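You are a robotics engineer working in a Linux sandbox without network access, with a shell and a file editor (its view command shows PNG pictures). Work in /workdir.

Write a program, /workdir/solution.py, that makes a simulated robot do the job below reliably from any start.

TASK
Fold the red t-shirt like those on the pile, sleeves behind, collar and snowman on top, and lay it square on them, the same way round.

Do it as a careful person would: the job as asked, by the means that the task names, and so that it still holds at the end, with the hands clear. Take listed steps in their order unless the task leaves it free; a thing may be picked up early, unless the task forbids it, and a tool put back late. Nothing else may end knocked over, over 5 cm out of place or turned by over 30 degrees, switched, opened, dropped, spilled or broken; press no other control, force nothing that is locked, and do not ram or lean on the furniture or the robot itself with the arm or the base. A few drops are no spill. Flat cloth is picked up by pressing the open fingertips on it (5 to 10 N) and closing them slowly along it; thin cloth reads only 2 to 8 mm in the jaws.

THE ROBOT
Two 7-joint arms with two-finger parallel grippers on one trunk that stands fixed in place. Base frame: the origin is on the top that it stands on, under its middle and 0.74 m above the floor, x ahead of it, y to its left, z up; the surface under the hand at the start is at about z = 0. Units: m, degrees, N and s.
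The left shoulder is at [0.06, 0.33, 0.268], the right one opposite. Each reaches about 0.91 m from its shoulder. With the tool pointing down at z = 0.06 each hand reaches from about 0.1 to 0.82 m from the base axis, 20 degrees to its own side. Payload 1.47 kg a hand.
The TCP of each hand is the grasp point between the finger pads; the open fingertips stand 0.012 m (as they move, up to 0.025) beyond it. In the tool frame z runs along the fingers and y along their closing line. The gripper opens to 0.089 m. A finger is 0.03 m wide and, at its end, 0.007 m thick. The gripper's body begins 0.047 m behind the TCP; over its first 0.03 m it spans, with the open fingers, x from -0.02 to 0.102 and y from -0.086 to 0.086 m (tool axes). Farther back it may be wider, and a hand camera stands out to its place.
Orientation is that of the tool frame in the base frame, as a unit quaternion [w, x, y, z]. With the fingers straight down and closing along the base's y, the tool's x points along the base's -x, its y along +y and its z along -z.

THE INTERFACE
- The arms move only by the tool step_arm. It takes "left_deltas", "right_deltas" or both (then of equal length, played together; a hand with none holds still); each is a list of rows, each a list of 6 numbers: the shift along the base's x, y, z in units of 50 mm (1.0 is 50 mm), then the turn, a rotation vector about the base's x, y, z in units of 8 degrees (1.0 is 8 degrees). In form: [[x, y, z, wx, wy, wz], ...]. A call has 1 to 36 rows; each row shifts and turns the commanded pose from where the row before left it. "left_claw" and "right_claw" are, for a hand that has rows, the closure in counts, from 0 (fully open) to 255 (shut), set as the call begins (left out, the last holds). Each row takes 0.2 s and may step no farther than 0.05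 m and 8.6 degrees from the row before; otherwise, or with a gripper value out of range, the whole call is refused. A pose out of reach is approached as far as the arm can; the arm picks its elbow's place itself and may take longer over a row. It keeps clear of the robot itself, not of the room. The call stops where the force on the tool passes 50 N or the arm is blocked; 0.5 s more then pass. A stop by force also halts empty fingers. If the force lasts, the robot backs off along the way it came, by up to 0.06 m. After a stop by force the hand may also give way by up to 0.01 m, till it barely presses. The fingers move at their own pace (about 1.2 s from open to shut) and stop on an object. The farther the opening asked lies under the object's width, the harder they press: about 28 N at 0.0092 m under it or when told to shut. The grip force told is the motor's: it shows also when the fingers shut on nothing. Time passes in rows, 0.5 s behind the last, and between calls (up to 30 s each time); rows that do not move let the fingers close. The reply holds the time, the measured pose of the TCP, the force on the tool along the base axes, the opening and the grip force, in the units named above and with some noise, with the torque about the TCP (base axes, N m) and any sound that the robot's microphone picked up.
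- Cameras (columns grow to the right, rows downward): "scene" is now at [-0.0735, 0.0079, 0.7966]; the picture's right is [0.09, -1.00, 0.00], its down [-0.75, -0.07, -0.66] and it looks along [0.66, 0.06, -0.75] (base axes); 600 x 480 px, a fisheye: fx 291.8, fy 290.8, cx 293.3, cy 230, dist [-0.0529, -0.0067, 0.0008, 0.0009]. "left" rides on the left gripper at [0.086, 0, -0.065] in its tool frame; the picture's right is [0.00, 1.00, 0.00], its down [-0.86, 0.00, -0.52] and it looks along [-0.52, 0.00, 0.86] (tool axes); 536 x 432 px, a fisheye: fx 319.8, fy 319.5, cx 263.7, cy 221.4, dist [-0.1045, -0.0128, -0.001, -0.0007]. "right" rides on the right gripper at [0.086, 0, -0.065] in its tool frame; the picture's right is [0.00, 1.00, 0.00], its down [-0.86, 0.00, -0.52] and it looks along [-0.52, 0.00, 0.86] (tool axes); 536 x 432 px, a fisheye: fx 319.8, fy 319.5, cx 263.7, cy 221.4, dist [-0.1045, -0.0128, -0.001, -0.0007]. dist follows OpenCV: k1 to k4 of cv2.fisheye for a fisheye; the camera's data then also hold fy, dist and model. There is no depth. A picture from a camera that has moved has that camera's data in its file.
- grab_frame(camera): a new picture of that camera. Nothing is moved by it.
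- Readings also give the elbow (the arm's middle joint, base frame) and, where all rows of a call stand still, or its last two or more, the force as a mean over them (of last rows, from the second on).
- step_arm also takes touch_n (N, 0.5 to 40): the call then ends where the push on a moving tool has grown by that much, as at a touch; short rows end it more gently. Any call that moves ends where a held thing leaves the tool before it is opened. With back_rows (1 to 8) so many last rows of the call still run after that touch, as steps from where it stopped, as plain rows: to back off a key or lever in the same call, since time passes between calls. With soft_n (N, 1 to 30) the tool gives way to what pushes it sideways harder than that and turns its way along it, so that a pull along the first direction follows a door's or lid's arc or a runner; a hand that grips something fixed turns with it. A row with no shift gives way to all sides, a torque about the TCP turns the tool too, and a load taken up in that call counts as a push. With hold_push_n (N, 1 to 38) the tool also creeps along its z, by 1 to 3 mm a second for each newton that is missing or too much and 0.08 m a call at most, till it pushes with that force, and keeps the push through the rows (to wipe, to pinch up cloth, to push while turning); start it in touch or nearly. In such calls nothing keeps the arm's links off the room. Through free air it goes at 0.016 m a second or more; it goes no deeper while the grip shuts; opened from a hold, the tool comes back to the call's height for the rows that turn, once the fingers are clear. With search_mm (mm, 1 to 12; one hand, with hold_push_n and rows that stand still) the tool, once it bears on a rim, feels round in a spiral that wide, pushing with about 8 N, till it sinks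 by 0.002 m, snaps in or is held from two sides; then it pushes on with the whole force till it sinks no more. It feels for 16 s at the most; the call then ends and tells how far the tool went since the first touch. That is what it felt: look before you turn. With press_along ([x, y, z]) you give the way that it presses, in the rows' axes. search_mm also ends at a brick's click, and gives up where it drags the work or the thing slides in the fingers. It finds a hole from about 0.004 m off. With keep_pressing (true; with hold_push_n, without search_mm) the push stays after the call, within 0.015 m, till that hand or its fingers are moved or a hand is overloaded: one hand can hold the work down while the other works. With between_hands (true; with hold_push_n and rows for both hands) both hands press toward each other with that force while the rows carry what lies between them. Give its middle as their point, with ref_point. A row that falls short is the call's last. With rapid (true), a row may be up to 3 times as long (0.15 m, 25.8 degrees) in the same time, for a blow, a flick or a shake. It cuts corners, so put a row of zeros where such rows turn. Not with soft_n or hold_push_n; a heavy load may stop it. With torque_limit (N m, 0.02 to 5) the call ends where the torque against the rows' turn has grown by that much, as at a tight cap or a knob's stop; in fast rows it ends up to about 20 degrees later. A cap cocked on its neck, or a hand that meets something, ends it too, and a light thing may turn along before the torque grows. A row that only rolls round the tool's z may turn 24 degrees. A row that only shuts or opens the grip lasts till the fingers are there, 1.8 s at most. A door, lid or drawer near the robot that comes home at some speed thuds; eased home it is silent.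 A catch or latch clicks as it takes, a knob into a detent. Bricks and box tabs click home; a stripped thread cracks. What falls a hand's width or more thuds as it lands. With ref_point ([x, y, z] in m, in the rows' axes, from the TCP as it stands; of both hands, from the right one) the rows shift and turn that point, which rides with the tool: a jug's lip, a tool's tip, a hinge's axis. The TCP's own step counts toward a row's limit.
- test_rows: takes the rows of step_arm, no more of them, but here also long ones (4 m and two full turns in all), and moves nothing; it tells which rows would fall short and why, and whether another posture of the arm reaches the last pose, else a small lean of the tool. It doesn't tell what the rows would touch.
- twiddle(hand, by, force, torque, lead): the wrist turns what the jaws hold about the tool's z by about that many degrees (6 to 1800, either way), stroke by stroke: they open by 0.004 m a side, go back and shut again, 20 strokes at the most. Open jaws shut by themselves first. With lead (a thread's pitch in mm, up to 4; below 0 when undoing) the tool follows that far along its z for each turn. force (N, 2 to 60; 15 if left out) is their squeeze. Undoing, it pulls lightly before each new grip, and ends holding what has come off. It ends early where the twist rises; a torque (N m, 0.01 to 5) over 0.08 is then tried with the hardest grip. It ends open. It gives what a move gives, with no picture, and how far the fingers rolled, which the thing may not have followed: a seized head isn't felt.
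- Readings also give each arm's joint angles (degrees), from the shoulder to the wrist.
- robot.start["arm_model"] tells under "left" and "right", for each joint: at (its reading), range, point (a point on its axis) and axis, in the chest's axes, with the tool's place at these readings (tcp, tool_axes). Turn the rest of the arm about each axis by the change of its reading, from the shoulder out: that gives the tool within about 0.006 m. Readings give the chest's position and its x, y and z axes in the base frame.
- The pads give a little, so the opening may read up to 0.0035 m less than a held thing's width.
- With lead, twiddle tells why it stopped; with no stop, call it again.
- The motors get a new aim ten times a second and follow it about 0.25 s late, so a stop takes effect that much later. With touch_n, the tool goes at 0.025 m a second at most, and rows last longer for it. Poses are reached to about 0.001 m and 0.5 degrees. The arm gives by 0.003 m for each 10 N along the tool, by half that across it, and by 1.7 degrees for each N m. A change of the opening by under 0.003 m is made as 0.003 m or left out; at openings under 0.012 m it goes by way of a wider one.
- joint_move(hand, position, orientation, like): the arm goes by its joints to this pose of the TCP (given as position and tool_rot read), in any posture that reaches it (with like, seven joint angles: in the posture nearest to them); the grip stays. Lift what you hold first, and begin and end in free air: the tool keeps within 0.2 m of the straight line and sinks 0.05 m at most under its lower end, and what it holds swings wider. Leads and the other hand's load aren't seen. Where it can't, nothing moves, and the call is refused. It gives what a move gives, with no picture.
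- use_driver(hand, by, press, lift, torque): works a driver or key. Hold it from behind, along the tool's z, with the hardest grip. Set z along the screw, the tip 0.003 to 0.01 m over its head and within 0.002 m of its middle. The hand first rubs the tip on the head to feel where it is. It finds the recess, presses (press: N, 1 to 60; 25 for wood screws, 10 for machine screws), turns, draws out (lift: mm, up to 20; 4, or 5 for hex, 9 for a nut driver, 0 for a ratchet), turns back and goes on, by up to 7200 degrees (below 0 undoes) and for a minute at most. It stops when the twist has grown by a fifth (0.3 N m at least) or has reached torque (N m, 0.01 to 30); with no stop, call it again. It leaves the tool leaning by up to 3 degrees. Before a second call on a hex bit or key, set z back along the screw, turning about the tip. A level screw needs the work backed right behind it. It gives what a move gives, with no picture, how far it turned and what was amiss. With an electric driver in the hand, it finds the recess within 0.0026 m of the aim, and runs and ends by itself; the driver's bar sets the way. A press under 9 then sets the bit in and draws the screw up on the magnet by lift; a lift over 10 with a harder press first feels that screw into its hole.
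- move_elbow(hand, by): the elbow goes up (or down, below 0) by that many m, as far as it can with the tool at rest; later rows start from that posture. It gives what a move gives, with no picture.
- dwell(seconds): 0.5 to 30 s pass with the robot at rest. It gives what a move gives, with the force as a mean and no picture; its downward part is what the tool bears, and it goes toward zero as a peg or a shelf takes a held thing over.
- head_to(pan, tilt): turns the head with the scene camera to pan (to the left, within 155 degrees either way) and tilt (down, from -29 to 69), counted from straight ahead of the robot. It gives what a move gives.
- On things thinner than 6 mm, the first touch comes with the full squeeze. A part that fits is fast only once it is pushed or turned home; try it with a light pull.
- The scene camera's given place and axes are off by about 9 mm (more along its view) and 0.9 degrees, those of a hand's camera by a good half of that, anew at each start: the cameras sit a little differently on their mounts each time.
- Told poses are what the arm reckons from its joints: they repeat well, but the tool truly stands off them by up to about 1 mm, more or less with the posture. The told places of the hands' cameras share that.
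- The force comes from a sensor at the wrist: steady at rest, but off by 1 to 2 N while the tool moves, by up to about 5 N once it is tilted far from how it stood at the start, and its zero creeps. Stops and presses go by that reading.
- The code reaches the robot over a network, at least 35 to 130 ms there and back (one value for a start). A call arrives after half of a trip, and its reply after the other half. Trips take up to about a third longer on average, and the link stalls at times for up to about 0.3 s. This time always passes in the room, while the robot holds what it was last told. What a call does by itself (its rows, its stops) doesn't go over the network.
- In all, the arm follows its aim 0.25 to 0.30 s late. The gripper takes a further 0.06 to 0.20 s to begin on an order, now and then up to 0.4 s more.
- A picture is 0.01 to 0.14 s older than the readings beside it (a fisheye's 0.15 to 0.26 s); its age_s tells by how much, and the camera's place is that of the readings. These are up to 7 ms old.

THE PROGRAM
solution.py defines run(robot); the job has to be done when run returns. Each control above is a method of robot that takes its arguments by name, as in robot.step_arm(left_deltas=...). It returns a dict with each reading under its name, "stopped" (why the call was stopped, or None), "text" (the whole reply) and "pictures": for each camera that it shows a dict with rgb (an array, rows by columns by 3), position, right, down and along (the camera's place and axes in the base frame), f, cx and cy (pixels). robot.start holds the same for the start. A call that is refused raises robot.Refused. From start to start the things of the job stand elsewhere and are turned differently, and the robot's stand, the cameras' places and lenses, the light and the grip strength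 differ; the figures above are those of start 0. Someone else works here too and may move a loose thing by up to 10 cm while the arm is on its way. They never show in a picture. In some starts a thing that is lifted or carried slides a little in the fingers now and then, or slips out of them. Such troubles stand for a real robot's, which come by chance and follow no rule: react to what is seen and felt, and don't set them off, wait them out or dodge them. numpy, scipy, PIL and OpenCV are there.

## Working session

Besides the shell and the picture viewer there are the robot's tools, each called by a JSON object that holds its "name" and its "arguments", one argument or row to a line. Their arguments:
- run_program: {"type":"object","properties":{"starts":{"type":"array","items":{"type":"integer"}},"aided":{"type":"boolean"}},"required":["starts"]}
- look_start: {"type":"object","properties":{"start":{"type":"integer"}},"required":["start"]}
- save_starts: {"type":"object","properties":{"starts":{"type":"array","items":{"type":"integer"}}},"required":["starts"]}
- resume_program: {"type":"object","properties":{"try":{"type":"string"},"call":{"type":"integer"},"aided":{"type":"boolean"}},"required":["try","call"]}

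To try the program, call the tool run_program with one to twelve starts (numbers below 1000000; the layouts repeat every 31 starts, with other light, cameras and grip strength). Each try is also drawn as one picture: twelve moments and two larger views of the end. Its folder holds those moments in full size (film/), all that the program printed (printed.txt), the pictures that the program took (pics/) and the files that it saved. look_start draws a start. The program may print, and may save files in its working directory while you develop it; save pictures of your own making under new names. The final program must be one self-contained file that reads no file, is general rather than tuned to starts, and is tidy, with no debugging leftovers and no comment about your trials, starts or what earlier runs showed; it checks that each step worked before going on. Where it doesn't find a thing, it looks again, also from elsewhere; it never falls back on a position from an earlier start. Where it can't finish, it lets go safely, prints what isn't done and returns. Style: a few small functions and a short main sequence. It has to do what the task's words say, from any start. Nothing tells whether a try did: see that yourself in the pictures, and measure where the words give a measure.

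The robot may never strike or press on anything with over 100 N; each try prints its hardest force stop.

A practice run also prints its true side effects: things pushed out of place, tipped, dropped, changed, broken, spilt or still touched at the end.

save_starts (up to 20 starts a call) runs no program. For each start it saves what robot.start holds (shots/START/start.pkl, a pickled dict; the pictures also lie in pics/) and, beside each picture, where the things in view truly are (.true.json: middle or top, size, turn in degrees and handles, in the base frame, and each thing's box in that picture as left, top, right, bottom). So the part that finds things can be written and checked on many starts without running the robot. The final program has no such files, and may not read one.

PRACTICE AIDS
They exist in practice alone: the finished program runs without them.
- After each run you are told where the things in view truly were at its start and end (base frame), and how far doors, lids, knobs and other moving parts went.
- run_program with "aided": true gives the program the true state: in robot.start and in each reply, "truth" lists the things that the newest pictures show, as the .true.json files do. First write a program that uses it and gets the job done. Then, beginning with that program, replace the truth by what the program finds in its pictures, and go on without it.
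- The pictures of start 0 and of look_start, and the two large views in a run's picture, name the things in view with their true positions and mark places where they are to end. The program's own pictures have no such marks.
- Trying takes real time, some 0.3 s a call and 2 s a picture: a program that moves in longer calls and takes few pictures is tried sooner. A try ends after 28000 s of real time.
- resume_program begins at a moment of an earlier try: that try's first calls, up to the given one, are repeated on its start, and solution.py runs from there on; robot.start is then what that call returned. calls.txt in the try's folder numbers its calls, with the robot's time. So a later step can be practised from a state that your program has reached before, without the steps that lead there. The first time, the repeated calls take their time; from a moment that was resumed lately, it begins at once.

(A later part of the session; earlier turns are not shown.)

```bash
cd /workdir; python3 -c "
import json,pickle
for i in range(32):
    t=json.load(open(f'shots/{i}/pics/000_scene.true.json'))
    s=[o for o in t['things'] if o['name']=='red t-shirt'][0]
    p=sorted([o for o in t['things'] if o['name'].startswith('folded')],key=lambda o:-o['centre'][2])
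    d=pickle.load(open(f'shots/{i}/start.pkl','rb'))
    print(i,s['centre'],s['neck'],s['corners'][0],p[0]['centre'],p[0]['yaw'],len(p), sorted(set(o['name'] for o in t['things'])-{'red t-shirt','folded red t-shirt','yarn peg'}), d['left_position'],d['right_position'])
"
cat > geo.py <<'E'
import numpy as np, cv2, json
def project(p, P):
    P=np.asarray(P,float); d=P-np.asarray(p['position'])
    x=d@np.asarray(p['right']); y=d@np.asarray(p['down']); z=d@np.asarray(p['along'])
    r=np.hypot(x,y)+1e-12; th=np.arctan2(r,z); k=p['dist']
    td=th*(1+k[0]*th**2+k[1]*th**4+k[2]*th**6+k[3]*th**8)
    return np.stack([p['cx']+p['f']*td*x/r, p['cy']+p['fy']*td*y/r],-1)
def top(p,z=0,x=(-0.05,0.6),y=(-0.4,0.6),s=0.001):
    X,Y=np.meshgrid(np.arange(x[1],x[0],-s),np.arange(y[1],y[0],-s),indexing='ij')
    uv=project(p,np.stack([X,Y,np.full_like(X,z)],-1)).astype(np.float32)
    return cv2.remap(p['rgb'],uv[...,0],uv[...,1],cv2.INTER_CUBIC)
def grid(im,x=(-0.05,0.6),y=(-0.4,0.6),s=0.001,step=0.05):
    im=im.copy()
    for v in np.arange(np.ceil(x[0]/step)*step,x[1],step):
        r=int(round((x[1]-v)/s)); cv2.line(im,(0,r),(12,r),(255,255,0),1); cv2.putText(im,f'{v:.2f}',(14,r+4),0,0.35,(255,255,0),1)
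        for w in np.arange(np.ceil(y[0]/step)*step,y[1],step):
            c=int(round((y[1]-w)/s)); cv2.circle(im,(c,r),1,(255,255,0),-1)
    for w in np.arange(np.ceil(y[0]/step)*step,y[1],step):
        c=int(round((y[1]-w)/s)); cv2.putText(im,f'{w:.2f}',(c-14,12),0,0.35,(255,255,0),1)
    return im
def load(path):
    p=json.load(open(path.replace('.png','.json'))); p['rgb']=cv2.imread(path)[...,::-1].copy(); return p
def save(path,im): cv2.imwrite(path,im[...,::-1])
E
python3 -c "
from geo import *
import pickle
d=pickle.load(open('shots/7/start.pkl','rb'))
save('tmp/t.png',grid(top(d['pictures']['scene'],x=(-0.25,0.6),y=(-0.7,0.7)),x=(-0.25,0.6),y=(-0.7,0.7)))
"
```

```text
0 [0.255, -0.03, 0.002] [0.076, -0.046, 0.002] [0.473, -0.163, 0.002] [0.268, 0.35, 0.051] 76.0 3 [] [0.4458, 0.1244, 0.2391] [0.3812, -0.2617, 0.2995]
1 [0.255, 0.02, 0.002] [0.076, 0.004, 0.002] [0.473, -0.113, 0.002] [0.25, 0.424, 0.051] 70.0 3 [] [0.3955, 0.2404, 0.2831] [0.3803, -0.0926, 0.3074]
2 [0.255, -0.03, 0.002] [0.076, -0.046, 0.002] [0.473, -0.163, 0.002] [0.281, 0.327, 0.051] 79.0 3 [] [0.438, 0.1493, 0.2442] [0.4057, -0.2221, 0.2858]
3 [0.255, -0.03, 0.002] [0.076, -0.046, 0.002] [0.473, -0.163, 0.002] [0.285, 0.364, 0.051] 90.0 3 [] [0.429, 0.1742, 0.2981] [0.4365, -0.2332, 0.2331]
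4 [0.255, -0.03, 0.002] [0.076, -0.046, 0.002] [0.473, -0.163, 0.002] [0.309, 0.38, 0.051] 96.0 3 ['swift arm'] [0.4317, 0.1661, 0.2951] [0.4834, -0.2979, 0.2433]
5 [0.255, -0.03, 0.002] [0.076, -0.046, 0.002] [0.473, -0.163, 0.002] [0.314, 0.307, 0.051] 64.0 3 [] [0.4462, 0.1232, 0.2722] [0.3962, -0.2389, 0.3141]
6 [0.255, -0.03, 0.002] [0.076, -0.046, 0.002] [0.473, -0.163, 0.002] [0.364, 0.334, 0.051] 88.0 3 [] [0.3788, 0.0995, 0.3091] [0.3446, -0.1861, 0.3421]
7 [0.255, -0.03, 0.002] [0.076, -0.046, 0.002] [0.473, -0.163, 0.002] [0.322, 0.289, 0.051] 83.0 3 [] [0.5126, 0.1064, 0.2456] [0.4178, -0.1992, 0.2576]
8 [0.255, -0.03, 0.002] [0.076, -0.046, 0.002] [0.473, -0.163, 0.002] [0.293, 0.384, 0.051] 88.0 3 [] [0.4319, 0.1663, 0.2828] [0.3568, -0.1606, 0.3375]
9 [0.255, -0.03, 0.002] [0.076, -0.046, 0.002] [0.473, -0.163, 0.002] [0.318, 0.307, 0.051] 115.0 3 [] [0.4524, 0.0977, 0.2527] [0.4056, -0.2232, 0.3251]
10 [0.255, -0.03, 0.002] [0.076, -0.046, 0.002] [0.473, -0.163, 0.002] [0.337, 0.364, 0.051] 66.0 3 [] [0.3836, 0.0779, 0.2835] [0.3825, -0.2608, 0.3354]
11 [0.255, -0.03, 0.002] [0.076, -0.046, 0.002] [0.473, -0.163, 0.002] [0.315, 0.356, 0.051] 89.0 3 [] [0.4324, 0.1654, 0.2924] [0.432, -0.2742, 0.282]
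12 [0.255, -0.03, 0.002] [0.076, -0.046, 0.002] [0.473, -0.163, 0.002] [0.369, 0.286, 0.051] 94.0 3 [] [0.4523, 0.0973, 0.2612] [0.4497, -0.2125, 0.2329]
13 [0.255, -0.03, 0.002] [0.076, -0.046, 0.002] [0.473, -0.163, 0.002] [0.322, 0.348, 0.051] 96.0 3 [] [0.3766, 0.1089, 0.2976] [0.4082, -0.218, 0.3174]
14 [0.255, -0.03, 0.002] [0.076, -0.046, 0.002] [0.473, -0.163, 0.002] [0.354, 0.3, 0.051] 103.0 3 [] [0.4319, 0.1668, 0.2376] [0.4171, -0.201, 0.2963]
15 [0.255, -0.03, 0.002] [0.076, -0.046, 0.002] [0.473, -0.163, 0.002] [0.285, 0.386, 0.051] 98.0 3 [] [0.3803, 0.0945, 0.3055] [0.4051, -0.2237, 0.328]
16 [0.255, -0.03, 0.002] [0.076, -0.046, 0.002] [0.473, -0.163, 0.002] [0.276, 0.336, 0.051] 121.0 3 [] [0.4332, 0.1633, 0.2743] [0.4509, -0.2152, 0.234]
17 [0.255, -0.03, 0.002] [0.076, -0.046, 0.002] [0.473, -0.163, 0.002] [0.307, 0.351, 0.051] 73.0 3 [] [0.4483, 0.113, 0.2343] [0.4148, -0.2059, 0.3186]
18 [0.255, -0.03, 0.002] [0.076, -0.046, 0.002] [0.473, -0.163, 0.002] [0.348, 0.279, 0.051] 80.0 3 [] [0.3825, 0.0849, 0.3166] [0.3983, -0.2356, 0.2776]
19 [0.255, -0.03, 0.002] [0.076, -0.046, 0.002] [0.473, -0.163, 0.002] [0.343, 0.379, 0.051] 87.0 3 [] [0.383, 0.0799, 0.3395] [0.3955, -0.2397, 0.2706]
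20 [0.255, -0.03, 0.002] [0.076, -0.046, 0.002] [0.473, -0.163, 0.002] [0.28, 0.35, 0.051] 112.0 3 [] [0.4387, 0.1478, 0.2754] [0.4062, -0.2227, 0.2876]
21 [0.255, -0.03, 0.002] [0.076, -0.046, 0.002] [0.473, -0.163, 0.002] [0.336, 0.277, 0.051] 91.0 3 [] [0.4465, 0.1198, 0.2525] [0.4193, -0.196, 0.2964]
22 [0.255, -0.03, 0.002] [0.076, -0.046, 0.002] [0.473, -0.163, 0.002] [0.322, 0.366, 0.051] 90.0 3 [] [0.3832, 0.0801, 0.3011] [0.4157, -0.2033, 0.2956]
23 [0.255, -0.03, 0.002] [0.076, -0.046, 0.002] [0.473, -0.163, 0.002] [0.357, 0.366, 0.051] 97.0 3 [] [0.373, 0.1184, 0.3398] [0.4762, -0.2363, 0.2404]
24 [0.255, -0.03, 0.002] [0.076, -0.046, 0.002] [0.473, -0.163, 0.002] [0.272, 0.386, 0.051] 115.0 3 [] [0.4344, 0.1584, 0.2352] [0.3782, -0.2664, 0.2953]
25 [0.255, -0.03, 0.002] [0.076, -0.046, 0.002] [0.473, -0.163, 0.002] [0.269, 0.375, 0.051] 92.0 3 [] [0.4438, 0.1337, 0.2505] [0.4695, -0.2354, 0.2336]
26 [0.255, -0.03, 0.002] [0.076, -0.046, 0.002] [0.473, -0.163, 0.002] [0.286, 0.363, 0.051] 62.0 3 [] [0.4519, 0.0993, 0.2363] [0.4159, -0.2039, 0.2613]
27 [0.255, -0.03, 0.002] [0.076, -0.046, 0.002] [0.473, -0.163, 0.002] [0.33, 0.325, 0.051] 94.0 3 [] [0.3728, 0.1195, 0.326] [0.4218, -0.1894, 0.2692]
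28 [0.255, -0.03, 0.002] [0.076, -0.046, 0.002] [0.473, -0.163, 0.002] [0.307, 0.342, 0.051] 100.0 3 [] [0.4378, 0.1506, 0.2971] [0.422, -0.1889, 0.2361]
29 [0.255, -0.03, 0.002] [0.076, -0.046, 0.002] [0.473, -0.163, 0.002] [0.327, 0.375, 0.051] 99.0 3 ['swift arm'] [0.4542, 0.0893, 0.2604] [0.4307, -0.2578, 0.2483]
30 [0.255, -0.03, 0.002] [0.076, -0.046, 0.002] [0.473, -0.163, 0.002] [0.365, 0.293, 0.051] 92.0 3 [] [0.4456, 0.1259, 0.2589] [0.4078, -0.2193, 0.2859]
31 [0.255, -0.03, 0.002] [0.076, -0.046, 0.002] [0.473, -0.163, 0.002] [0.268, 0.35, 0.051] 76.0 3 [] [0.3671, 0.1366, 0.3331] [0.389, -0.2509, 0.3423]
```

View /workdir/tmp/t.png

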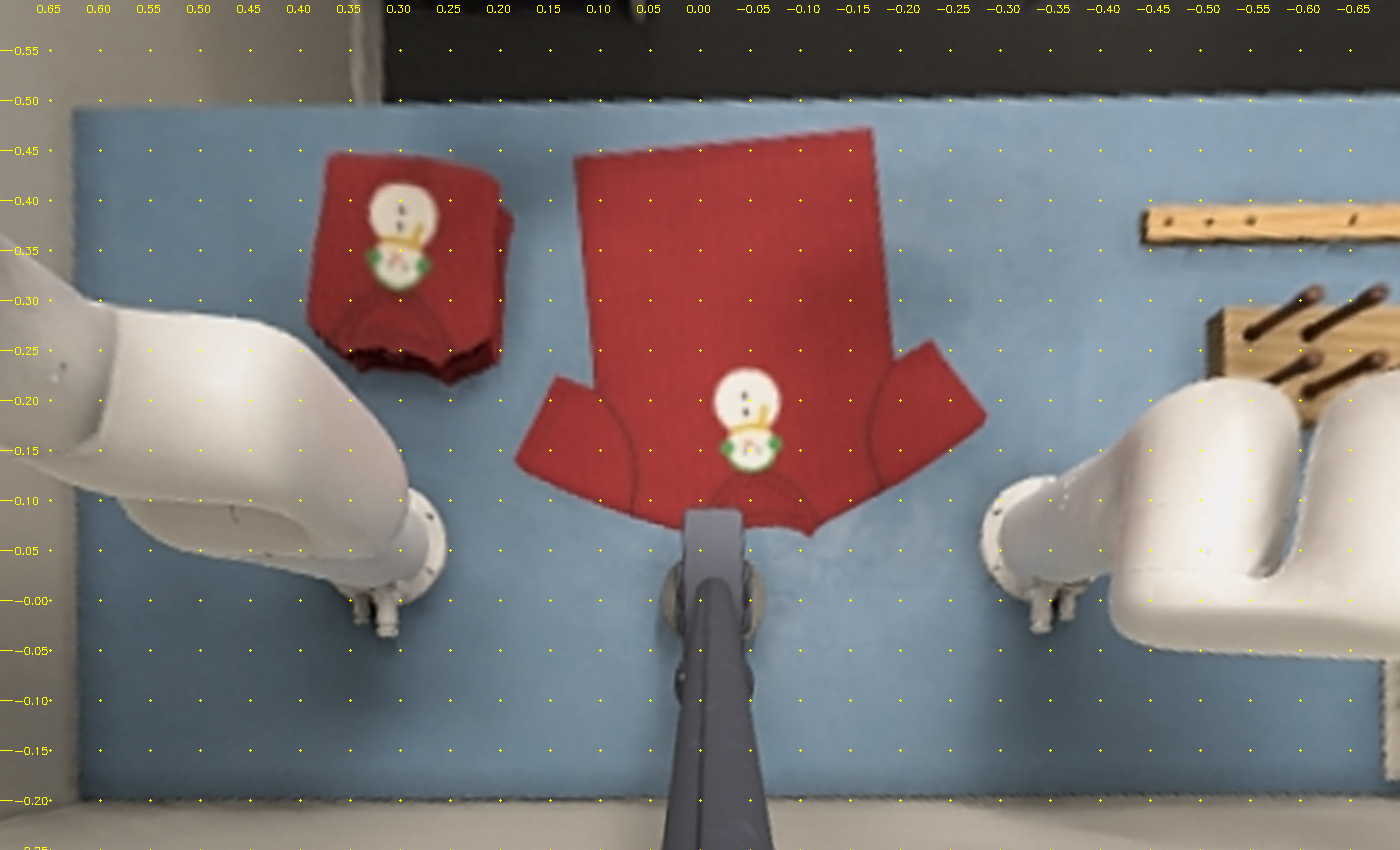

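```bash
cd /workdir; cat > lib.py <<'E'
import numpy as np, cv2, time
from scipy.spatial.transform import Rotation as Rot, Slerp
DOWN=Rot.from_quat([0,1,0,0])
def ori(yaw=0,lean=(0,0,0)):
    """fingers down, turned by yaw about z, then leaned by a base rotation vector (deg)"""
    return Rot.from_rotvec(lean,degrees=True)*Rot.from_euler('z',yaw,degrees=True)*DOWN
class R:
    def __init__(s,robot): s.r=robot; s.last=robot.start; s.n=0
    def pose(s,h):
        q=s.last[h+'_tool_rot']; return np.array(s.last[h+'_position'],float),Rot.from_quat([*q[1:],q[0]])
    def call(s,name='step_arm',**k):
        s.last=getattr(s.r,name)(**k); s.n+=1
        l=s.last
        print(s.n,name,'t=%.1f'%l['time'],l['stopped'],*[f"| {h[0]} {l[h+'_position']} F{l[h+'_force']} w{l[h+'_gripper_width']} g{l[h+'_grip_force']}" for h in('left','right')],flush=True)
        return l
    def rows(s,paths,step=0.03,turn=7):
        """paths: hand -> list of (pos,rot), equal length"""
        cur={h:s.pose(h) for h in paths}; out={h:[] for h in paths}
        for i in range(len(next(iter(paths.values())))):
            d={}
            for h in paths:
                p,r=paths[h][i]; r=cur[h][1] if r is None else r; p=np.array(p,float)
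                d[h]=(p-cur[h][0],(r*cur[h][1].inv()).as_rotvec(degrees=True)); cur[h]=(p,r)
            n=max(1,*[int(np.ceil(max(np.linalg.norm(a)/step,np.linalg.norm(b)/turn))) for a,b in d.values()])
            for h in paths: out[h]+=[[*map(float,d[h][0]/n/0.05),*map(float,d[h][1]/n/8)]]*n
        return out
    def go(s,step=0.03,turn=7,claw=None,kw={},**paths):
        paths={h:(p if isinstance(p,list) else [p]) for h,p in paths.items()}
        rows=s.rows(paths,step,turn); n=len(next(iter(rows.values())))
        for i in range(0,n,36):
            k={h+'_deltas':rows[h][i:i+36] for h in rows}
            if claw is not None: k.update({h+'_claw':claw for h in rows})
            s.call(**k,**kw)
            if s.last['stopped']: break
        return s.last
    def still(s,hands,n=1,claw=None,**kw):
        k={h+'_deltas':[[0]*6]*n for h in hands}
        if claw is not None: k.update({h+'_claw':claw for h in hands})
        return s.call(**k,**kw)
    def pic(s,cam='scene'):
        return s.r.grab_frame(camera=cam)['pictures'][cam]
    def test(s,**paths):
        paths={h:(p if isinstance(p,list) else [p]) for h,p in paths.items()}
        rows=s.rows(paths,4,720)
        t=s.r.test_rows(**{h+'_deltas':rows[h] for h in rows}); print(t['text'])
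E
cat > mk.sh <<'E'
#!/bin/bash
cat lib.py "$1" > solution.py
E
chmod +x mk.sh
cat > e1.py <<'E'
def run(robot):
    a=R(robot); t=time.time()
    print([m for m in dir(robot) if not m.startswith('_')])
    a.call('head_to',pan=0,tilt=65); print(a.last['text'])
    a.go(left=([0.36,0.35,0.22],ori(0)),right=([0.36,-0.05,0.25],ori(0)))
    print(a.last['text'],a.last.keys(),a.last.get('pictures',{}).keys())
    a.pic('left'); a.pic('right')
    a.go(left=([0.20,0.35,0.15],ori(0,(0,-45,0))),right=([0.40,-0.11,0.04],ori(5)),claw=120)
    a.pic('left'); a.pic('right')
    a.go(right=([0.40,-0.11,0.0],None),step=0.005,kw=dict(touch_n=4)); print(a.last['text'])
    a.still(['right'],3,hold_push_n=7); print(a.last['text'])
    a.pic('right')
    a.still(['right'],8,claw=255,hold_push_n=7); print(a.last['text'])
    a.pic('right')
    a.go(right=([0.40,-0.11,0.06],None),step=0.01)
    a.pic('right'); a.pic()
    a.go(right=([0.40,-0.10,0.14],None),step=0.01)
    a.pic('right'); a.pic()
    print(time.time()-t)
E
./mk.sh e1.py
```

```text
(no output)
```

{"name": "run_program", "arguments": {
  "starts": [0],
  "aided": true
}}

```text
start 0: the program ran to its end; ended at 24 s after 19 calls; force stops 0; side effects: tee is still touched; picture: runs/004_start0/film.png
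truly, at the start (base frame, m): red t-shirt middle [0.255, -0.03, 0.002], its own corners (two of the hem, then the upper outer ends) [[0.473, -0.163, 0.002], [0.446, 0.137, 0.003], [0.134, 0.19, 0.003], [0.174, -0.269, 0.003]], the middle of its top edge [0.076, -0.046, 0.002], 100% lying open; folded red t-shirt middle [0.268, 0.35, 0.051], turned 76.0 degrees; folded red t-shirt middle [0.272, 0.357, 0.03], turned 78.0 degrees; yarn peg middle [0.253, -0.52, 0.065], turned 90.0 degrees; folded red t-shirt middle [0.266, 0.352, 0.01], turned 75.0 degrees; yarn peg middle [0.197, -0.52, 0.065], turned 90.0 degrees; yarn peg middle [0.253, -0.575, 0.065], turned 90.0 degrees; yarn peg middle [0.197, -0.575, 0.065], turned 90.0 degrees
truly, at the end (base frame, m): red t-shirt middle [0.296, -0.056, 0.027], its own corners (two of the hem, then the upper outer ends) [[0.476, -0.103, 0.077], [0.487, 0.021, 0.002], [0.184, 0.161, 0.003], [0.275, -0.264, 0.002]], the middle of its top edge [0.128, -0.076, 0.002], 77% lying open; folded red t-shirt middle [0.268, 0.35, 0.051], turned 76.0 degrees; folded red t-shirt middle [0.272, 0.357, 0.03], turned 78.0 degrees; folded red t-shirt middle [0.266, 0.352, 0.01], turned 75.0 degrees
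, 0.0254] F[-1.5, 0.5, 7.5] w0.0476 g1.1
time: 16.5
left_position: [0.3228, 0.3505, 0.2001]
left_tool_rot: [0.086, 0.002, 0.996, 0.002]
left_force: [-0.3, 0.1, 0.1]
left_mean force: [-0.25, 0.07, -0.04]
left_torque: [0.0, -0.05, 0.0]
left_gripper_width: 0.0472
left_grip_force: 0.0
left_joint angles: [22.1, -57.1, -24.9, 163.7, -24.8, 62.6, -164.1]
left_elbow: [-0.1352, 0.4331, 0.4672]
right_position: [0.3957, -0.1031, 0.0254]
right_tool_rot: [-0.003, -0.013, 1.0, -0.002]
right_force: [-1.5, 0.5, 7.5]
right_mean force: [-0.85, 0.3, 6.13]
right_torque: [-0.07, 0.0, 0.01]
right_gripper_width: 0.0476
right_grip_force: 1.1
right_joint angles: [80.5, 16.3, -43.8, 141.4, 23.5, 29.1, -164.6]
right_elbow: [0.1159, -0.2189, 0.539]
right joints allow a turn about the tool's z of: [360.0, -20.0]
the left upper arm leant on something, up to 6 N
chest position: [-0.0002, -0.0001, 0.268]
chest axes: [[1.0, 0.0, 0.0], [0.0, 1.0, 0.0], [0.0, 0.0, 1.0]]
head pan, tilt: [0.0, 65.0]
hardest press of base, trunk or arm so far: 125 N
stops so far: 1
7 step_arm t=20.2 None | l [0.3228, 0.3505, 0.2001] F[-0.3, 0.0, 0.0] w0.0472 g0.1 | r [0.3959, -0.1026, 0.0271] F[-0.8, 0.5, 7.7] w0.0041 g16.9
time: 20.2
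left_position: [0.3228, 0.3505, 0.2001]
left_tool_rot: [0.086, 0.002, 0.996, 0.002]
left_force: [-0.3, 0.0, 0.0]
left_mean force: [-0.29, 0.05, -0.04]
left_torque: [0.0, -0.03, -0.01]
left_gripper_width: 0.0472
left_grip_force: 0.1
left_joint angles: [22.1, -57.1, -24.9, 163.7, -24.8, 62.6, -164.1]
left_elbow: [-0.1352, 0.4331, 0.4672]
right_position: [0.3959, -0.1026, 0.0271]
right_tool_rot: [-0.001, -0.011, 1.0, -0.003]
right_force: [-0.8, 0.5, 7.7]
right_mean force: [-0.43, 0.52, 7.22]
right_torque: [-0.11, -0.1, 0.0]
right_gripper_width: 0.0041
right_grip_force: 16.9
right_joint angles: [80.6, 15.9, -44.0, 141.4, 22.6, 29.2, -163.6]
right_elbow: [0.115, -0.221, 0.5392]
right joints allow a turn about the tool's z of: [360.0, -20.0]
the left upper arm leant on something, up to 8 N
chest position: [-0.0002, -0.0001, 0.268]
chest axes: [[1.0, 0.0, 0.0], [0.0, 1.0, 0.0], [0.0, 0.0, 1.0]]
head pan, tilt: [0.0, 65.0]
hardest press of base, trunk or arm so far: 125 N
stops so far: 1
8 step_arm t=21.6 None | l [0.3228, 0.3505, 0.2] F[-0.3, 0.1, 0.0] w0.0472 g0.1 | r [0.3985, -0.1114, 0.0574] F[-0.2, 0.3, -0.1] w0.0036 g28.0
9 step_arm t=24.1 None | l [0.3228, 0.3505, 0.2001] F[-0.4, 0.1, -0.1] w0.0472 g0.0 | r [0.4005, -0.1, 0.1405] F[-0.7, 0.5, -0.3] w0.0036 g28.3
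101.6974687576294
```

```bash
cd /workdir; ls runs/004_start0 runs/004_start0/*/; cat runs/004_start0/calls.txt | cut -c1-200; head -120 runs/004_start0/printed.txt
```

```text
runs/004_start0:
calls.txt
film
film.png
pics
printed.txt
solution.py

runs/004_start0/film/:
00_0s.png
01_6s.png
02_6s.png
03_14s.png
04_14s.png
05_20s.png
06_20s.png
07_22s.png
08_22s.png
09_24s.png
10_24s.png
11_24s.png

runs/004_start0/pics/:
000_left.json
000_left.png
000_right.json
000_right.png
000_scene.json
000_scene.png
003_left.json
003_left.png
004_right.json
004_right.png
007_left.json
007_left.png
008_right.json
008_right.png
013_right.json
013_right.png
016_right.json
016_right.png
018_right.json
018_right.png
019_scene.json
019_scene.png
021_right.json
021_right.png
022_scene.json
022_scene.png
1 1.3 s head_to
2 4.4 s step_arm
3 4.5 s grab_frame
4 4.5 s grab_frame
5 6.4 s step_arm
6 6.5 s grab_frame
7 6.5 s grab_frame
8 14.3 s step_arm
9 15.3 s step_arm
10 16.5 s step_arm
11 16.6 s grab_frame
12 20.2 s step_arm
13 20.2 s grab_frame
14 21.6 s step_arm
15 21.7 s grab_frame
16 21.7 s grab_frame
17 24.1 s step_arm
18 24.2 s grab_frame
19 24.3 s grab_frame
['Refused', 'start']
1 head_to t=1.3 None | l [0.4457, 0.1245, 0.2391] F[0.2, 0.0, 0.0] w0.0888 g0.0 | r [0.3813, -0.2616, 0.2995] F[-0.2, 0.1, 0.2] w0.0888 g0.1
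time: 1.3
left_position: [0.4457, 0.1245, 0.2391]
left_tool_rot: [0.0, 0.0, 1.0, 0.0]
left_force: [0.2, 0.0, 0.0]
left_torque: [-0.01, 0.03, 0.0]
left_gripper_width: 0.0888
left_grip_force: 0.0
left_joint angles: [40.3, -6.7, -11.7, 122.3, -1.5, 64.3, -150.7]
left_elbow: [0.08, 0.327, 0.5648]
right_position: [0.3813, -0.2616, 0.2995]
right_tool_rot: [0.0, 0.0, 1.0, 0.0]
right_force: [-0.2, 0.1, 0.2]
right_torque: [-0.01, -0.03, 0.0]
right_gripper_width: 0.0888
right_grip_force: 0.1
right_joint angles: [72.4, -45.1, -42.9, 130.9, -28.9, 86.0, -138.6]
right_elbow: [0.0401, -0.5127, 0.5021]
chest position: [-0.0002, -0.0001, 0.268]
chest axes: [[1.0, 0.0, 0.0], [0.0, 1.0, 0.0], [0.0, 0.0, 1.0]]
head pan, tilt: [0.0, 65.0]
2 step_arm t=4.4 None | l [0.3602, 0.3493, 0.2204] F[-0.2, 0.1, 0.3] w0.0888 g0.0 | r [0.3593, -0.0505, 0.2503] F[-0.8, 0.4, -0.1] w0.0888 g0.1
time: 4.4
left_position: [0.3602, 0.3493, 0.2204]
left_tool_rot: [0.0, 0.0, 1.0, 0.0]
left_force: [-0.2, 0.1, 0.3]
left_torque: [-0.01, -0.03, 0.0]
left_gripper_width: 0.0888
left_grip_force: 0.0
left_joint angles: [25.1, -37.2, -25.0, 148.0, -16.1, 67.4, -168.9]
left_elbow: [-0.0569, 0.4089, 0.53]
right_position: [0.3593, -0.0505, 0.2503]
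right_tool_rot: [0.0, 0.0, 1.0, 0.0]
right_force: [-0.8, 0.4, -0.1]
right_torque: [-0.06, -0.12, 0.01]
right_gripper_width: 0.0888
right_grip_force: 0.1
right_joint angles: [90.0, -17.1, -42.6, 126.0, -12.5, 67.2, -126.5]
right_elbow: [0.0958, -0.379, 0.5591]
left joints allow a turn about the tool's z of: [60.0, -360.0]
right joints allow a turn about the tool's z of: [310.0, -90.0]
chest position: [-0.0002, -0.0001, 0.268]
chest axes: [[1.0, 0.0, 0.0], [0.0, 1.0, 0.0], [0.0, 0.0, 1.0]]
head pan, tilt: [0.0, 65.0] dict_keys(['stopped', 'text', 'time', 'left_position', 'left_tool_rot', 'left_force', 'left_torque', 'left_gripper_width', 'left_grip_force', 'left_joint angles', 'left_elbow', 'right_position', 'right_tool_rot', 'right_force', 'right_torque', 'right_gripper_width', 'right_grip_force', 'right_joint angles', 'right_elbow', "left joints allow a turn about the tool's z of", "right joints allow a turn about the tool's z of", 'chest position', 'chest axes', 'head pan, tilt', 'truth', 'pictures']) dict_keys([])
3 step_arm t=6.4 stopped in row 4 (left hand): the arm was blocked (upper arm on something outside); the commanded pose is now the measured one | l [0.3226, 0.3503, 0.1999] F[-0.2, 0.2, 0.0] w0.0472 g0.1 | r [0.3697, -0.0641, 0.1997] F[-0.6, 0.4, -0.4] w0.0472 g0.1
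4 step_arm t=14.3 None | l [0.3228, 0.3505, 0.2001] F[-0.1, 0.0, 0.0] w0.0472 g0.0 | r [0.3944, -0.103, 0.0264] F[-0.5, 0.6, 1.2] w0.0472 g0.1
5 step_arm t=15.3 stopped in row 2 (right hand): the force on the tool changed by as much as was asked; the commanded pose now lies on the row's line, as far along as the tool got | l [0.3228, 0.3505, 0.2001] F[-0.2, 0.1, -0.1] w0.0472 g0.0 | r [0.3956, -0.103, 0.026] F[0.1, 0.4, 2.3] w0.0472 g0.4
time: 15.3
left_position: [0.3228, 0.3505, 0.2001]
left_tool_rot: [0.086, 0.002, 0.996, 0.002]
left_force: [-0.2, 0.1, -0.1]
left_torque: [-0.01, -0.03, 0.0]
left_gripper_width: 0.0472
left_grip_force: 0.0
left_joint angles: [22.1, -57.1, -24.9, 163.7, -24.8, 62.6, -164.1]
left_elbow: [-0.1359, 0.4328, 0.467]
right_position: [0.3956, -0.103, 0.026]
right_tool_rot: [-0.003, -0.012, 1.0, -0.003]
right_force: [0.1, 0.4, 2.3]
right_torque: [-0.08, -0.02, 0.0]
right_gripper_width: 0.0472
right_grip_force: 0.4
right_joint angles: [80.7, 16.2, -44.2, 141.4, 23.2, 29.3, -164.3]
right_elbow: [0.1151, -0.2192, 0.5391]
right joints allow a turn about the tool's z of: [350.0, -20.0]
the left upper arm leant on something, up to 7 N
chest position: [-0.0002, -0.0001, 0.268]
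chest axes: [[1.0, 0.0, 0.0], [0.0, 1.0, 0.0], [0.0, 0.0, 1.0]]
head pan, tilt: [0.0, 65.0]
hardest press of base, trunk or arm so far: 125 N
stops so far: 1
stopped in row 2 (right hand): the force on the tool changed by as much as was asked; the commanded pose now lies on the row's line, as far along as the tool got
6 step_arm t=16.5 None | l [0.3228, 0.3505, 0.2001] F[-0.3, 0.1, 0.1] w0.0472 g0.0 | r [0.3957, -0.1031, 0.0254] F[-1.5, 0.5, 7.5] w0.0476 g1.1
time: 16.5
left_position: [0.3228, 0.3505, 0.2001]
left_tool_rot: [0.086, 0.002, 0.996, 0.002]
left_force: [-0.3, 0.1, 0.1]
left_mean force: [-0.25, 0.07, -0.04]
left_torque: [0.0, -0.05, 0.0]
left_gripper_width: 0.0472
left_grip_force: 0.0
left_joint angles: [22.1, -57.1, -24.9, 163.7, -24.8, 62.6, -164.1]
left_elbow: [-0.1352, 0.4331, 0.4672]
right_position: [0.3957, -0.1031, 0.0254]
right_tool_rot: [-0.003, -0.013, 1.0, -0.002]
right_force: [-1.5, 0.5, 7.5]
right_mean force: [-0.85, 0.3, 6.13]
right_torque: [-0.07, 0.0, 0.01]
right_gripper_width: 0.0476
right_grip_force: 1.1
right_joint angles: [80.5, 16.3, -43.8, 141.4, 23.5, 29.1, -164.6]
right_elbow: [0.1159, -0.2189, 0.539]
right joints allow a turn about the tool's z of: [360.0, -20.0]
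the left upper arm leant on something, up to 6 N
chest position: [-0.0002, -0.0001, 0.268]
chest axes: [[1.0, 0.0, 0.0], [0.0, 1.0, 0.0], [0.0, 0.0, 1.0]]
head pan, tilt: [0.0, 65.0]
hardest press of base, trunk or arm so far: 125 N
stops so far: 1
7 step_arm t=20.2 None | l [0.3228, 0.3505, 0.2001] F[-0.3, 0.0, 0.0] w0.0472 g0.1 | r [0.3959, -0.1026, 0.0271] F[-0.8, 0.5, 7.7] w0.0041 g16.9
time: 20.2
left_position: [0.3228, 0.3505, 0.2001]
left_tool_rot: [0.086, 0.002, 0.996, 0.002]
left_force: [-0.3, 0.0, 0.0]
left_mean force: [-0.29, 0.05, -0.04]
left_torque: [0.0, -0.03, -0.01]
left_gripper_width: 0.0472
left_grip_force: 0.1
left_joint angles: [22.1, -57.1, -24.9, 163.7, -24.8, 62.6, -164.1]
left_elbow: [-0.1352, 0.4331, 0.4672]
right_position: [0.3959, -0.1026, 0.0271]
right_tool_rot: [-0.001, -0.011, 1.0, -0.003]
right_force: [-0.8, 0.5, 7.7]
right_mean force: [-0.43, 0.52, 7.22]
right_torque: [-0.11, -0.1, 0.0]
right_gripper_width: 0.0041
right_grip_force: 16.9
right_joint angles: [80.6, 15.9, -44.0, 141.4, 22.6, 29.2, -163.6]
right_elbow: [0.115, -0.221, 0.5392]
```

View /workdir/runs/004_start0/film.png

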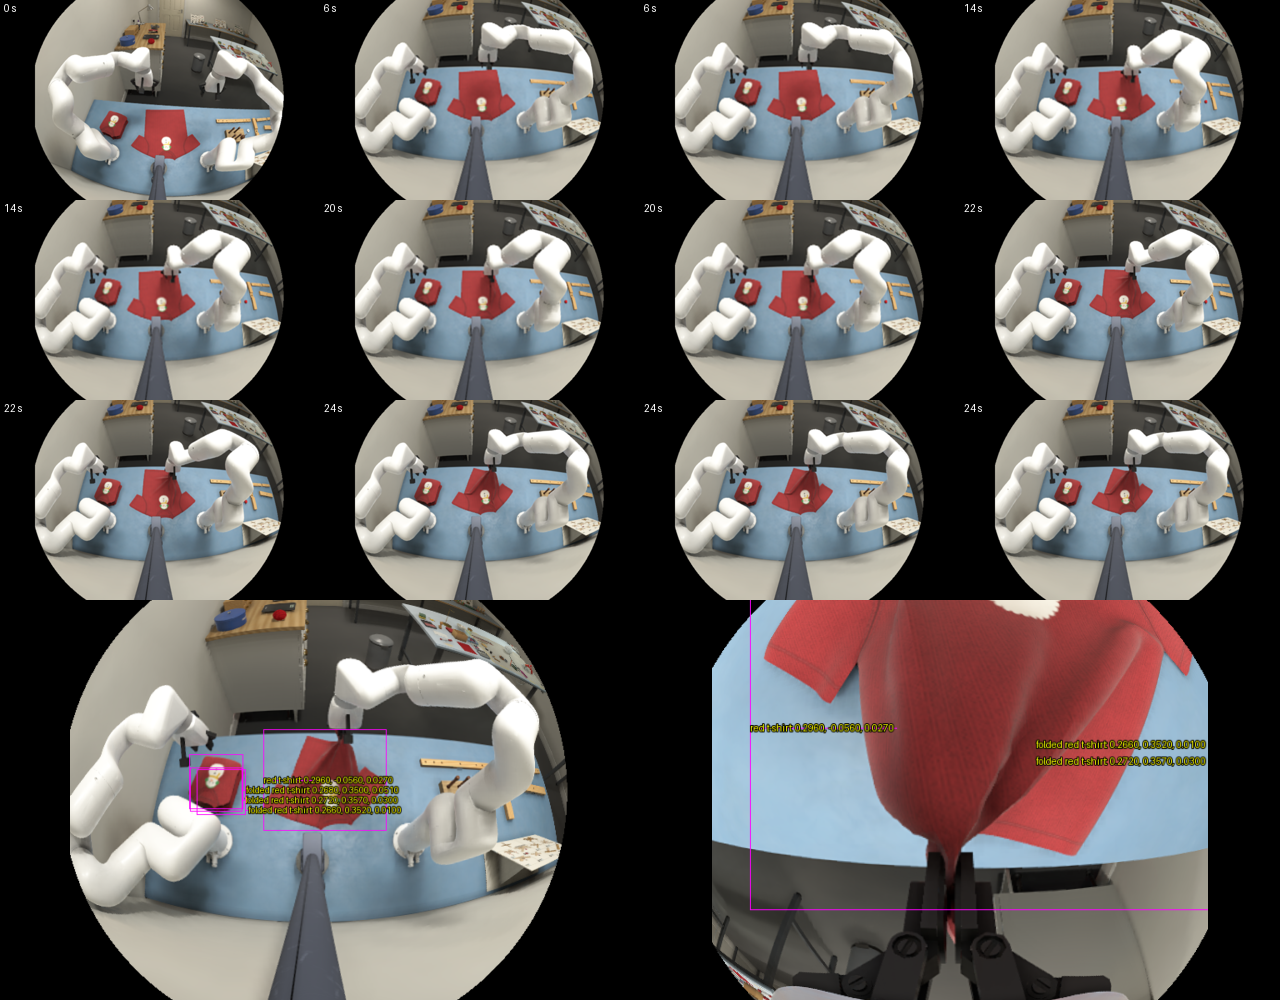

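```bash
cd /workdir; cat > mont.py <<'E'
import sys,glob,cv2,numpy as np,os
def mont(files,out,cols=3,w=600,h=480):
    rows=(len(files)+cols-1)//cols
    W=np.zeros((rows*h,cols*w,3),np.uint8)
    for i,f in enumerate(files):
        im=cv2.imread(f); s=min(w/im.shape[1],h/im.shape[0]); im=cv2.resize(im,None,fx=s,fy=s,interpolation=cv2.INTER_AREA if s<1 else cv2.INTER_CUBIC)
        cv2.putText(im,os.path.basename(f),(3,14),0,0.5,(0,255,255),1)
        W[i//cols*h:i//cols*h+im.shape[0],i%cols*w:i%cols*w+im.shape[1]]=im
    cv2.imwrite(out,W)
if __name__=='__main__':
    mont(sys.argv[3:],'tmp/m.png',int(sys.argv[1]),int(sys.argv[2]),int(int(sys.argv[2])*.8))
E
cd runs/004_start0/pics; F=$(ls $PWD/0{03,04,07,13,16,18}*.png); cd /workdir; python3 mont.py 3 540 $F
```

```text
(no output)
```

View /workdir/tmp/m.png

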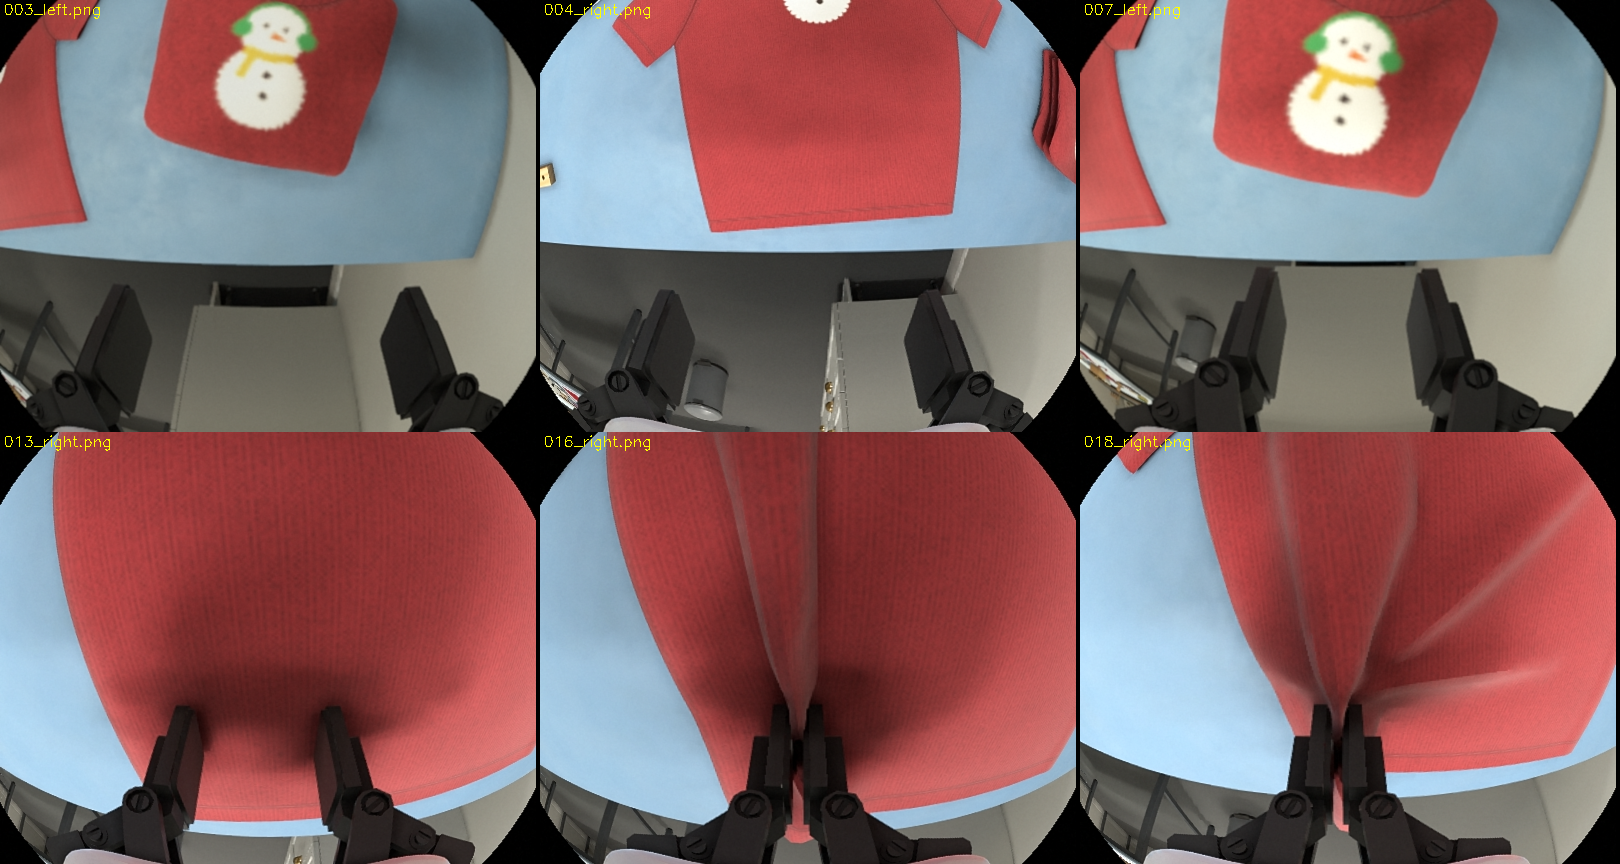

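```bash
cd /workdir; which gcc g++ cc clang; cat > kin.py <<'E'
import numpy as np,pickle
from scipy.spatial.transform import Rotation as Rot
from lib import ori
S=pickle.load(open('/workdir/shots/0/start.pkl','rb'))
CH=np.array([0,0,0.268])
def fk(h,q):
    m=S['arm_model'][h]; Rm=np.eye(3); t=np.zeros(3); P=[];A=[]
    for i in range(7):
        p=Rm@np.array(m['point'][i])+t; a=Rm@np.array(m['axis'][i]); P.append(p+CH);A.append(a)
        r=Rot.from_rotvec(a/np.linalg.norm(a)*np.radians(q[i]-m['at'][i])).as_matrix()
        Rm=r@Rm; t=r@(t-p)+p
    return Rm@np.array(m['tcp'])+t+CH, Rot.from_matrix(Rm@np.array(m['tool_axes']).T), np.array(P),np.array(A)
def ik(h,q,p,r,it=30):
    q=np.array(q,float)
    for _ in range(it):
        x,rr,P,A=fk(h,q); e=np.r_[p-x,(r*rr.inv()).as_rotvec()*0.3]
        if np.linalg.norm(e)<1e-4: break
        J=np.c_[np.cross(A,x-P),A*0.3].T
        dq=J.T@np.linalg.solve(J@J.T+1e-4*np.eye(6),e); dq*=min(1,0.2/np.abs(dq).max())
        q+=np.degrees(dq)
    return q,np.linalg.norm(e)
if __name__=='__main__':
    np.set_printoptions(precision=3,suppress=True)
    for h,q in [('left',[22.1, -57.1, -24.9, 163.7, -24.8, 62.6, -164.1]),('right',[80.5, 16.3, -43.8, 141.4, 23.5, 29.1, -164.6]),('left',[0]*7),('right',[0]*7)]:
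        x,r,P,A=fk(h,q); print(h,x,r.as_quat()); print(np.c_[P,A])
    q=S['left_joint angles']; p0=np.array(S['left_position'])
    for s in np.linspace(0,1,20): q,e=ik('left',q,p0+(np.array([.36,.35,.22])-p0)*s,ori(0))
    print(q)
    q=S['right_joint angles']; p0=np.array(S['right_position'])
    for s in np.linspace(0,1,20): q,e=ik('right',q,p0+(np.array([.36,-.05,.25])-p0)*s,ori(0))
    print(q)
    for s in np.linspace(0,1,20): q,e=ik('right',q,np.array([.36,-.05,.25])*(1-s)+np.array([.396,-.103,.026])*s,ori(0))
    print(q)
E
python3 kin.py; python3 -c "
import pickle
for i in range(32):
    d=pickle.load(open(f'shots/{i}/start.pkl','rb')); print(i,d['left_joint angles'],d['right_joint angles'])
" | head -12
```

```text
left [0.322 0.351 0.2  ] [0.002 0.996 0.001 0.086]
[[ 0.06   0.33   0.268  0.     0.    -1.   ]
 [ 0.06   0.33   0.268  0.376  0.926  0.   ]
 [-0.168  0.423  0.427  0.778 -0.316 -0.543]
 [-0.136  0.433  0.467  0.129  0.926 -0.353]
 [ 0.208  0.371  0.43  -0.919  0.246  0.308]
 [ 0.208  0.371  0.43   0.273  0.961  0.05 ]
 [ 0.297  0.35   0.347 -0.172 -0.002  0.985]]
right [ 0.395 -0.102  0.025] [-0.014  1.    -0.002 -0.002]
[[ 0.06  -0.33   0.268  0.     0.     1.   ]
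 [ 0.06  -0.33   0.268 -0.986  0.165  0.   ]
 [ 0.074 -0.249  0.549  0.046  0.277  0.96 ]
 [ 0.115 -0.219  0.539 -0.602  0.774 -0.194]
 [ 0.324 -0.124  0.273  0.461  0.139 -0.877]
 [ 0.324 -0.124  0.273 -0.292  0.956 -0.002]
 [ 0.396 -0.102  0.175 -0.005 -0.004 -1.   ]]
left [-0.041  0.33   1.15 ] [-0.  0.  1. -0.]
[[ 0.06   0.33   0.268  0.     0.    -1.   ]
 [ 0.06   0.33   0.268 -0.     1.     0.   ]
 [ 0.06   0.33   0.561 -0.    -0.    -1.   ]
 [ 0.112  0.33   0.561 -0.     1.    -0.   ]
 [ 0.035  0.33   0.904 -0.    -0.    -1.   ]
 [ 0.035  0.33   0.904 -0.     1.    -0.   ]
 [-0.041  0.33   1.001  0.    -0.    -1.   ]]
right [-0.041 -0.33   1.15 ] [ 0. -0.  1. -0.]
[[ 0.06  -0.33   0.268  0.     0.     1.   ]
 [ 0.06  -0.33   0.268  0.     1.     0.   ]
 [ 0.06  -0.33   0.561  0.    -0.     1.   ]
 [ 0.113 -0.33   0.561 -0.     1.     0.   ]
 [ 0.035 -0.33   0.904  0.    -0.     1.   ]
 [ 0.035 -0.33   0.904 -0.     1.     0.   ]
 [-0.041 -0.33   1.001  0.    -0.     1.   ]]
[  25.21   -37.319  -25.168  148.057  -16.21    67.387 -168.904]
[  91.118  -17.21   -43.659  125.83   -12.789   67.311 -126.226]
[  83.085   16.775  -46.324  141.557   25.427   29.087 -164.553]
0 [40.3, -6.7, -11.7, 122.3, -1.5, 64.3, -150.7] [72.4, -45.1, -42.9, 130.9, -28.9, 86.0, -138.6]
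1 [36.2, -27.0, -17.6, 132.3, -8.2, 73.8, -157.3] [49.7, -16.0, -11.5, 120.0, -3.2, 75.7, -140.6]
2 [39.5, -10.5, -13.1, 125.2, -2.6, 65.1, -152.4] [77.6, -36.6, -46.9, 128.2, -26.4, 79.8, -138.3]
3 [39.3, -15.7, -14.5, 121.0, -4.0, 74.3, -153.4] [87.0, -37.1, -60.9, 130.1, -33.4, 73.3, -137.3]
4 [39.6, -14.5, -14.1, 120.5, -3.6, 73.7, -153.0] [80.3, -26.9, -66.4, 123.1, -26.1, 70.5, -154.2]
5 [40.7, -7.7, -11.8, 117.9, -1.7, 69.6, -150.5] [75.5, -39.6, -43.8, 125.7, -26.3, 85.6, -138.7]
6 [44.1, -16.8, -7.1, 120.6, -2.1, 76.0, -142.2] [60.2, -34.8, -23.7, 126.3, -13.3, 86.2, -138.7]
7 [3.8, 6.6, 23.7, 106.7, -2.9, 67.3, -151.6] [80.2, -30.9, -50.5, 129.3, -24.5, 73.1, -138.3]
8 [39.4, -14.3, -14.1, 122.3, -3.7, 71.6, -153.1] [59.0, -29.1, -22.1, 124.0, -10.7, 83.6, -139.4]
9 [26.1, -3.4, 4.4, 116.7, 0.3, 66.8, -149.6] [77.6, -36.0, -44.5, 122.1, -24.4, 85.7, -138.9]
10 [39.5, -13.1, -1.5, 121.6, -0.4, 71.5, -141.8] [73.8, -44.0, -41.2, 124.7, -27.3, 91.0, -139.1]
11 [39.6, -14.3, -14.1, 120.8, -3.6, 73.1, -153.0] [86.5, -47.3, -56.7, 125.0, -38.1, 86.6, -136.8]which: no gcc in (/usr/local/sbin:/usr/local/bin:/usr/sbin:/usr/bin:/sbin:/bin)
which: no g++ in (/usr/local/sbin:/usr/local/bin:/usr/sbin:/usr/bin:/sbin:/bin)
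which: no cc in (/usr/local/sbin:/usr/local/bin:/usr/sbin:/usr/bin:/sbin:/bin)
which: no clang in (/usr/local/sbin:/usr/local/bin:/usr/sbin:/usr/bin:/sbin:/bin)
```

```bash
cd /workdir; python3 -c "
from geo import *
import pickle
ims=[]
for k in (1,4):
  d=pickle.load(open(f'shots/{k}/start.pkl','rb'))
  ims.append(grid(top(d['pictures']['scene'],x=(-0.25,0.6),y=(-0.75,0.75),s=0.0015),x=(-0.25,0.6),y=(-0.75,0.75),s=0.0015))
save('tmp/t.png',np.vstack(ims))
"
```

```text
(no output)
```

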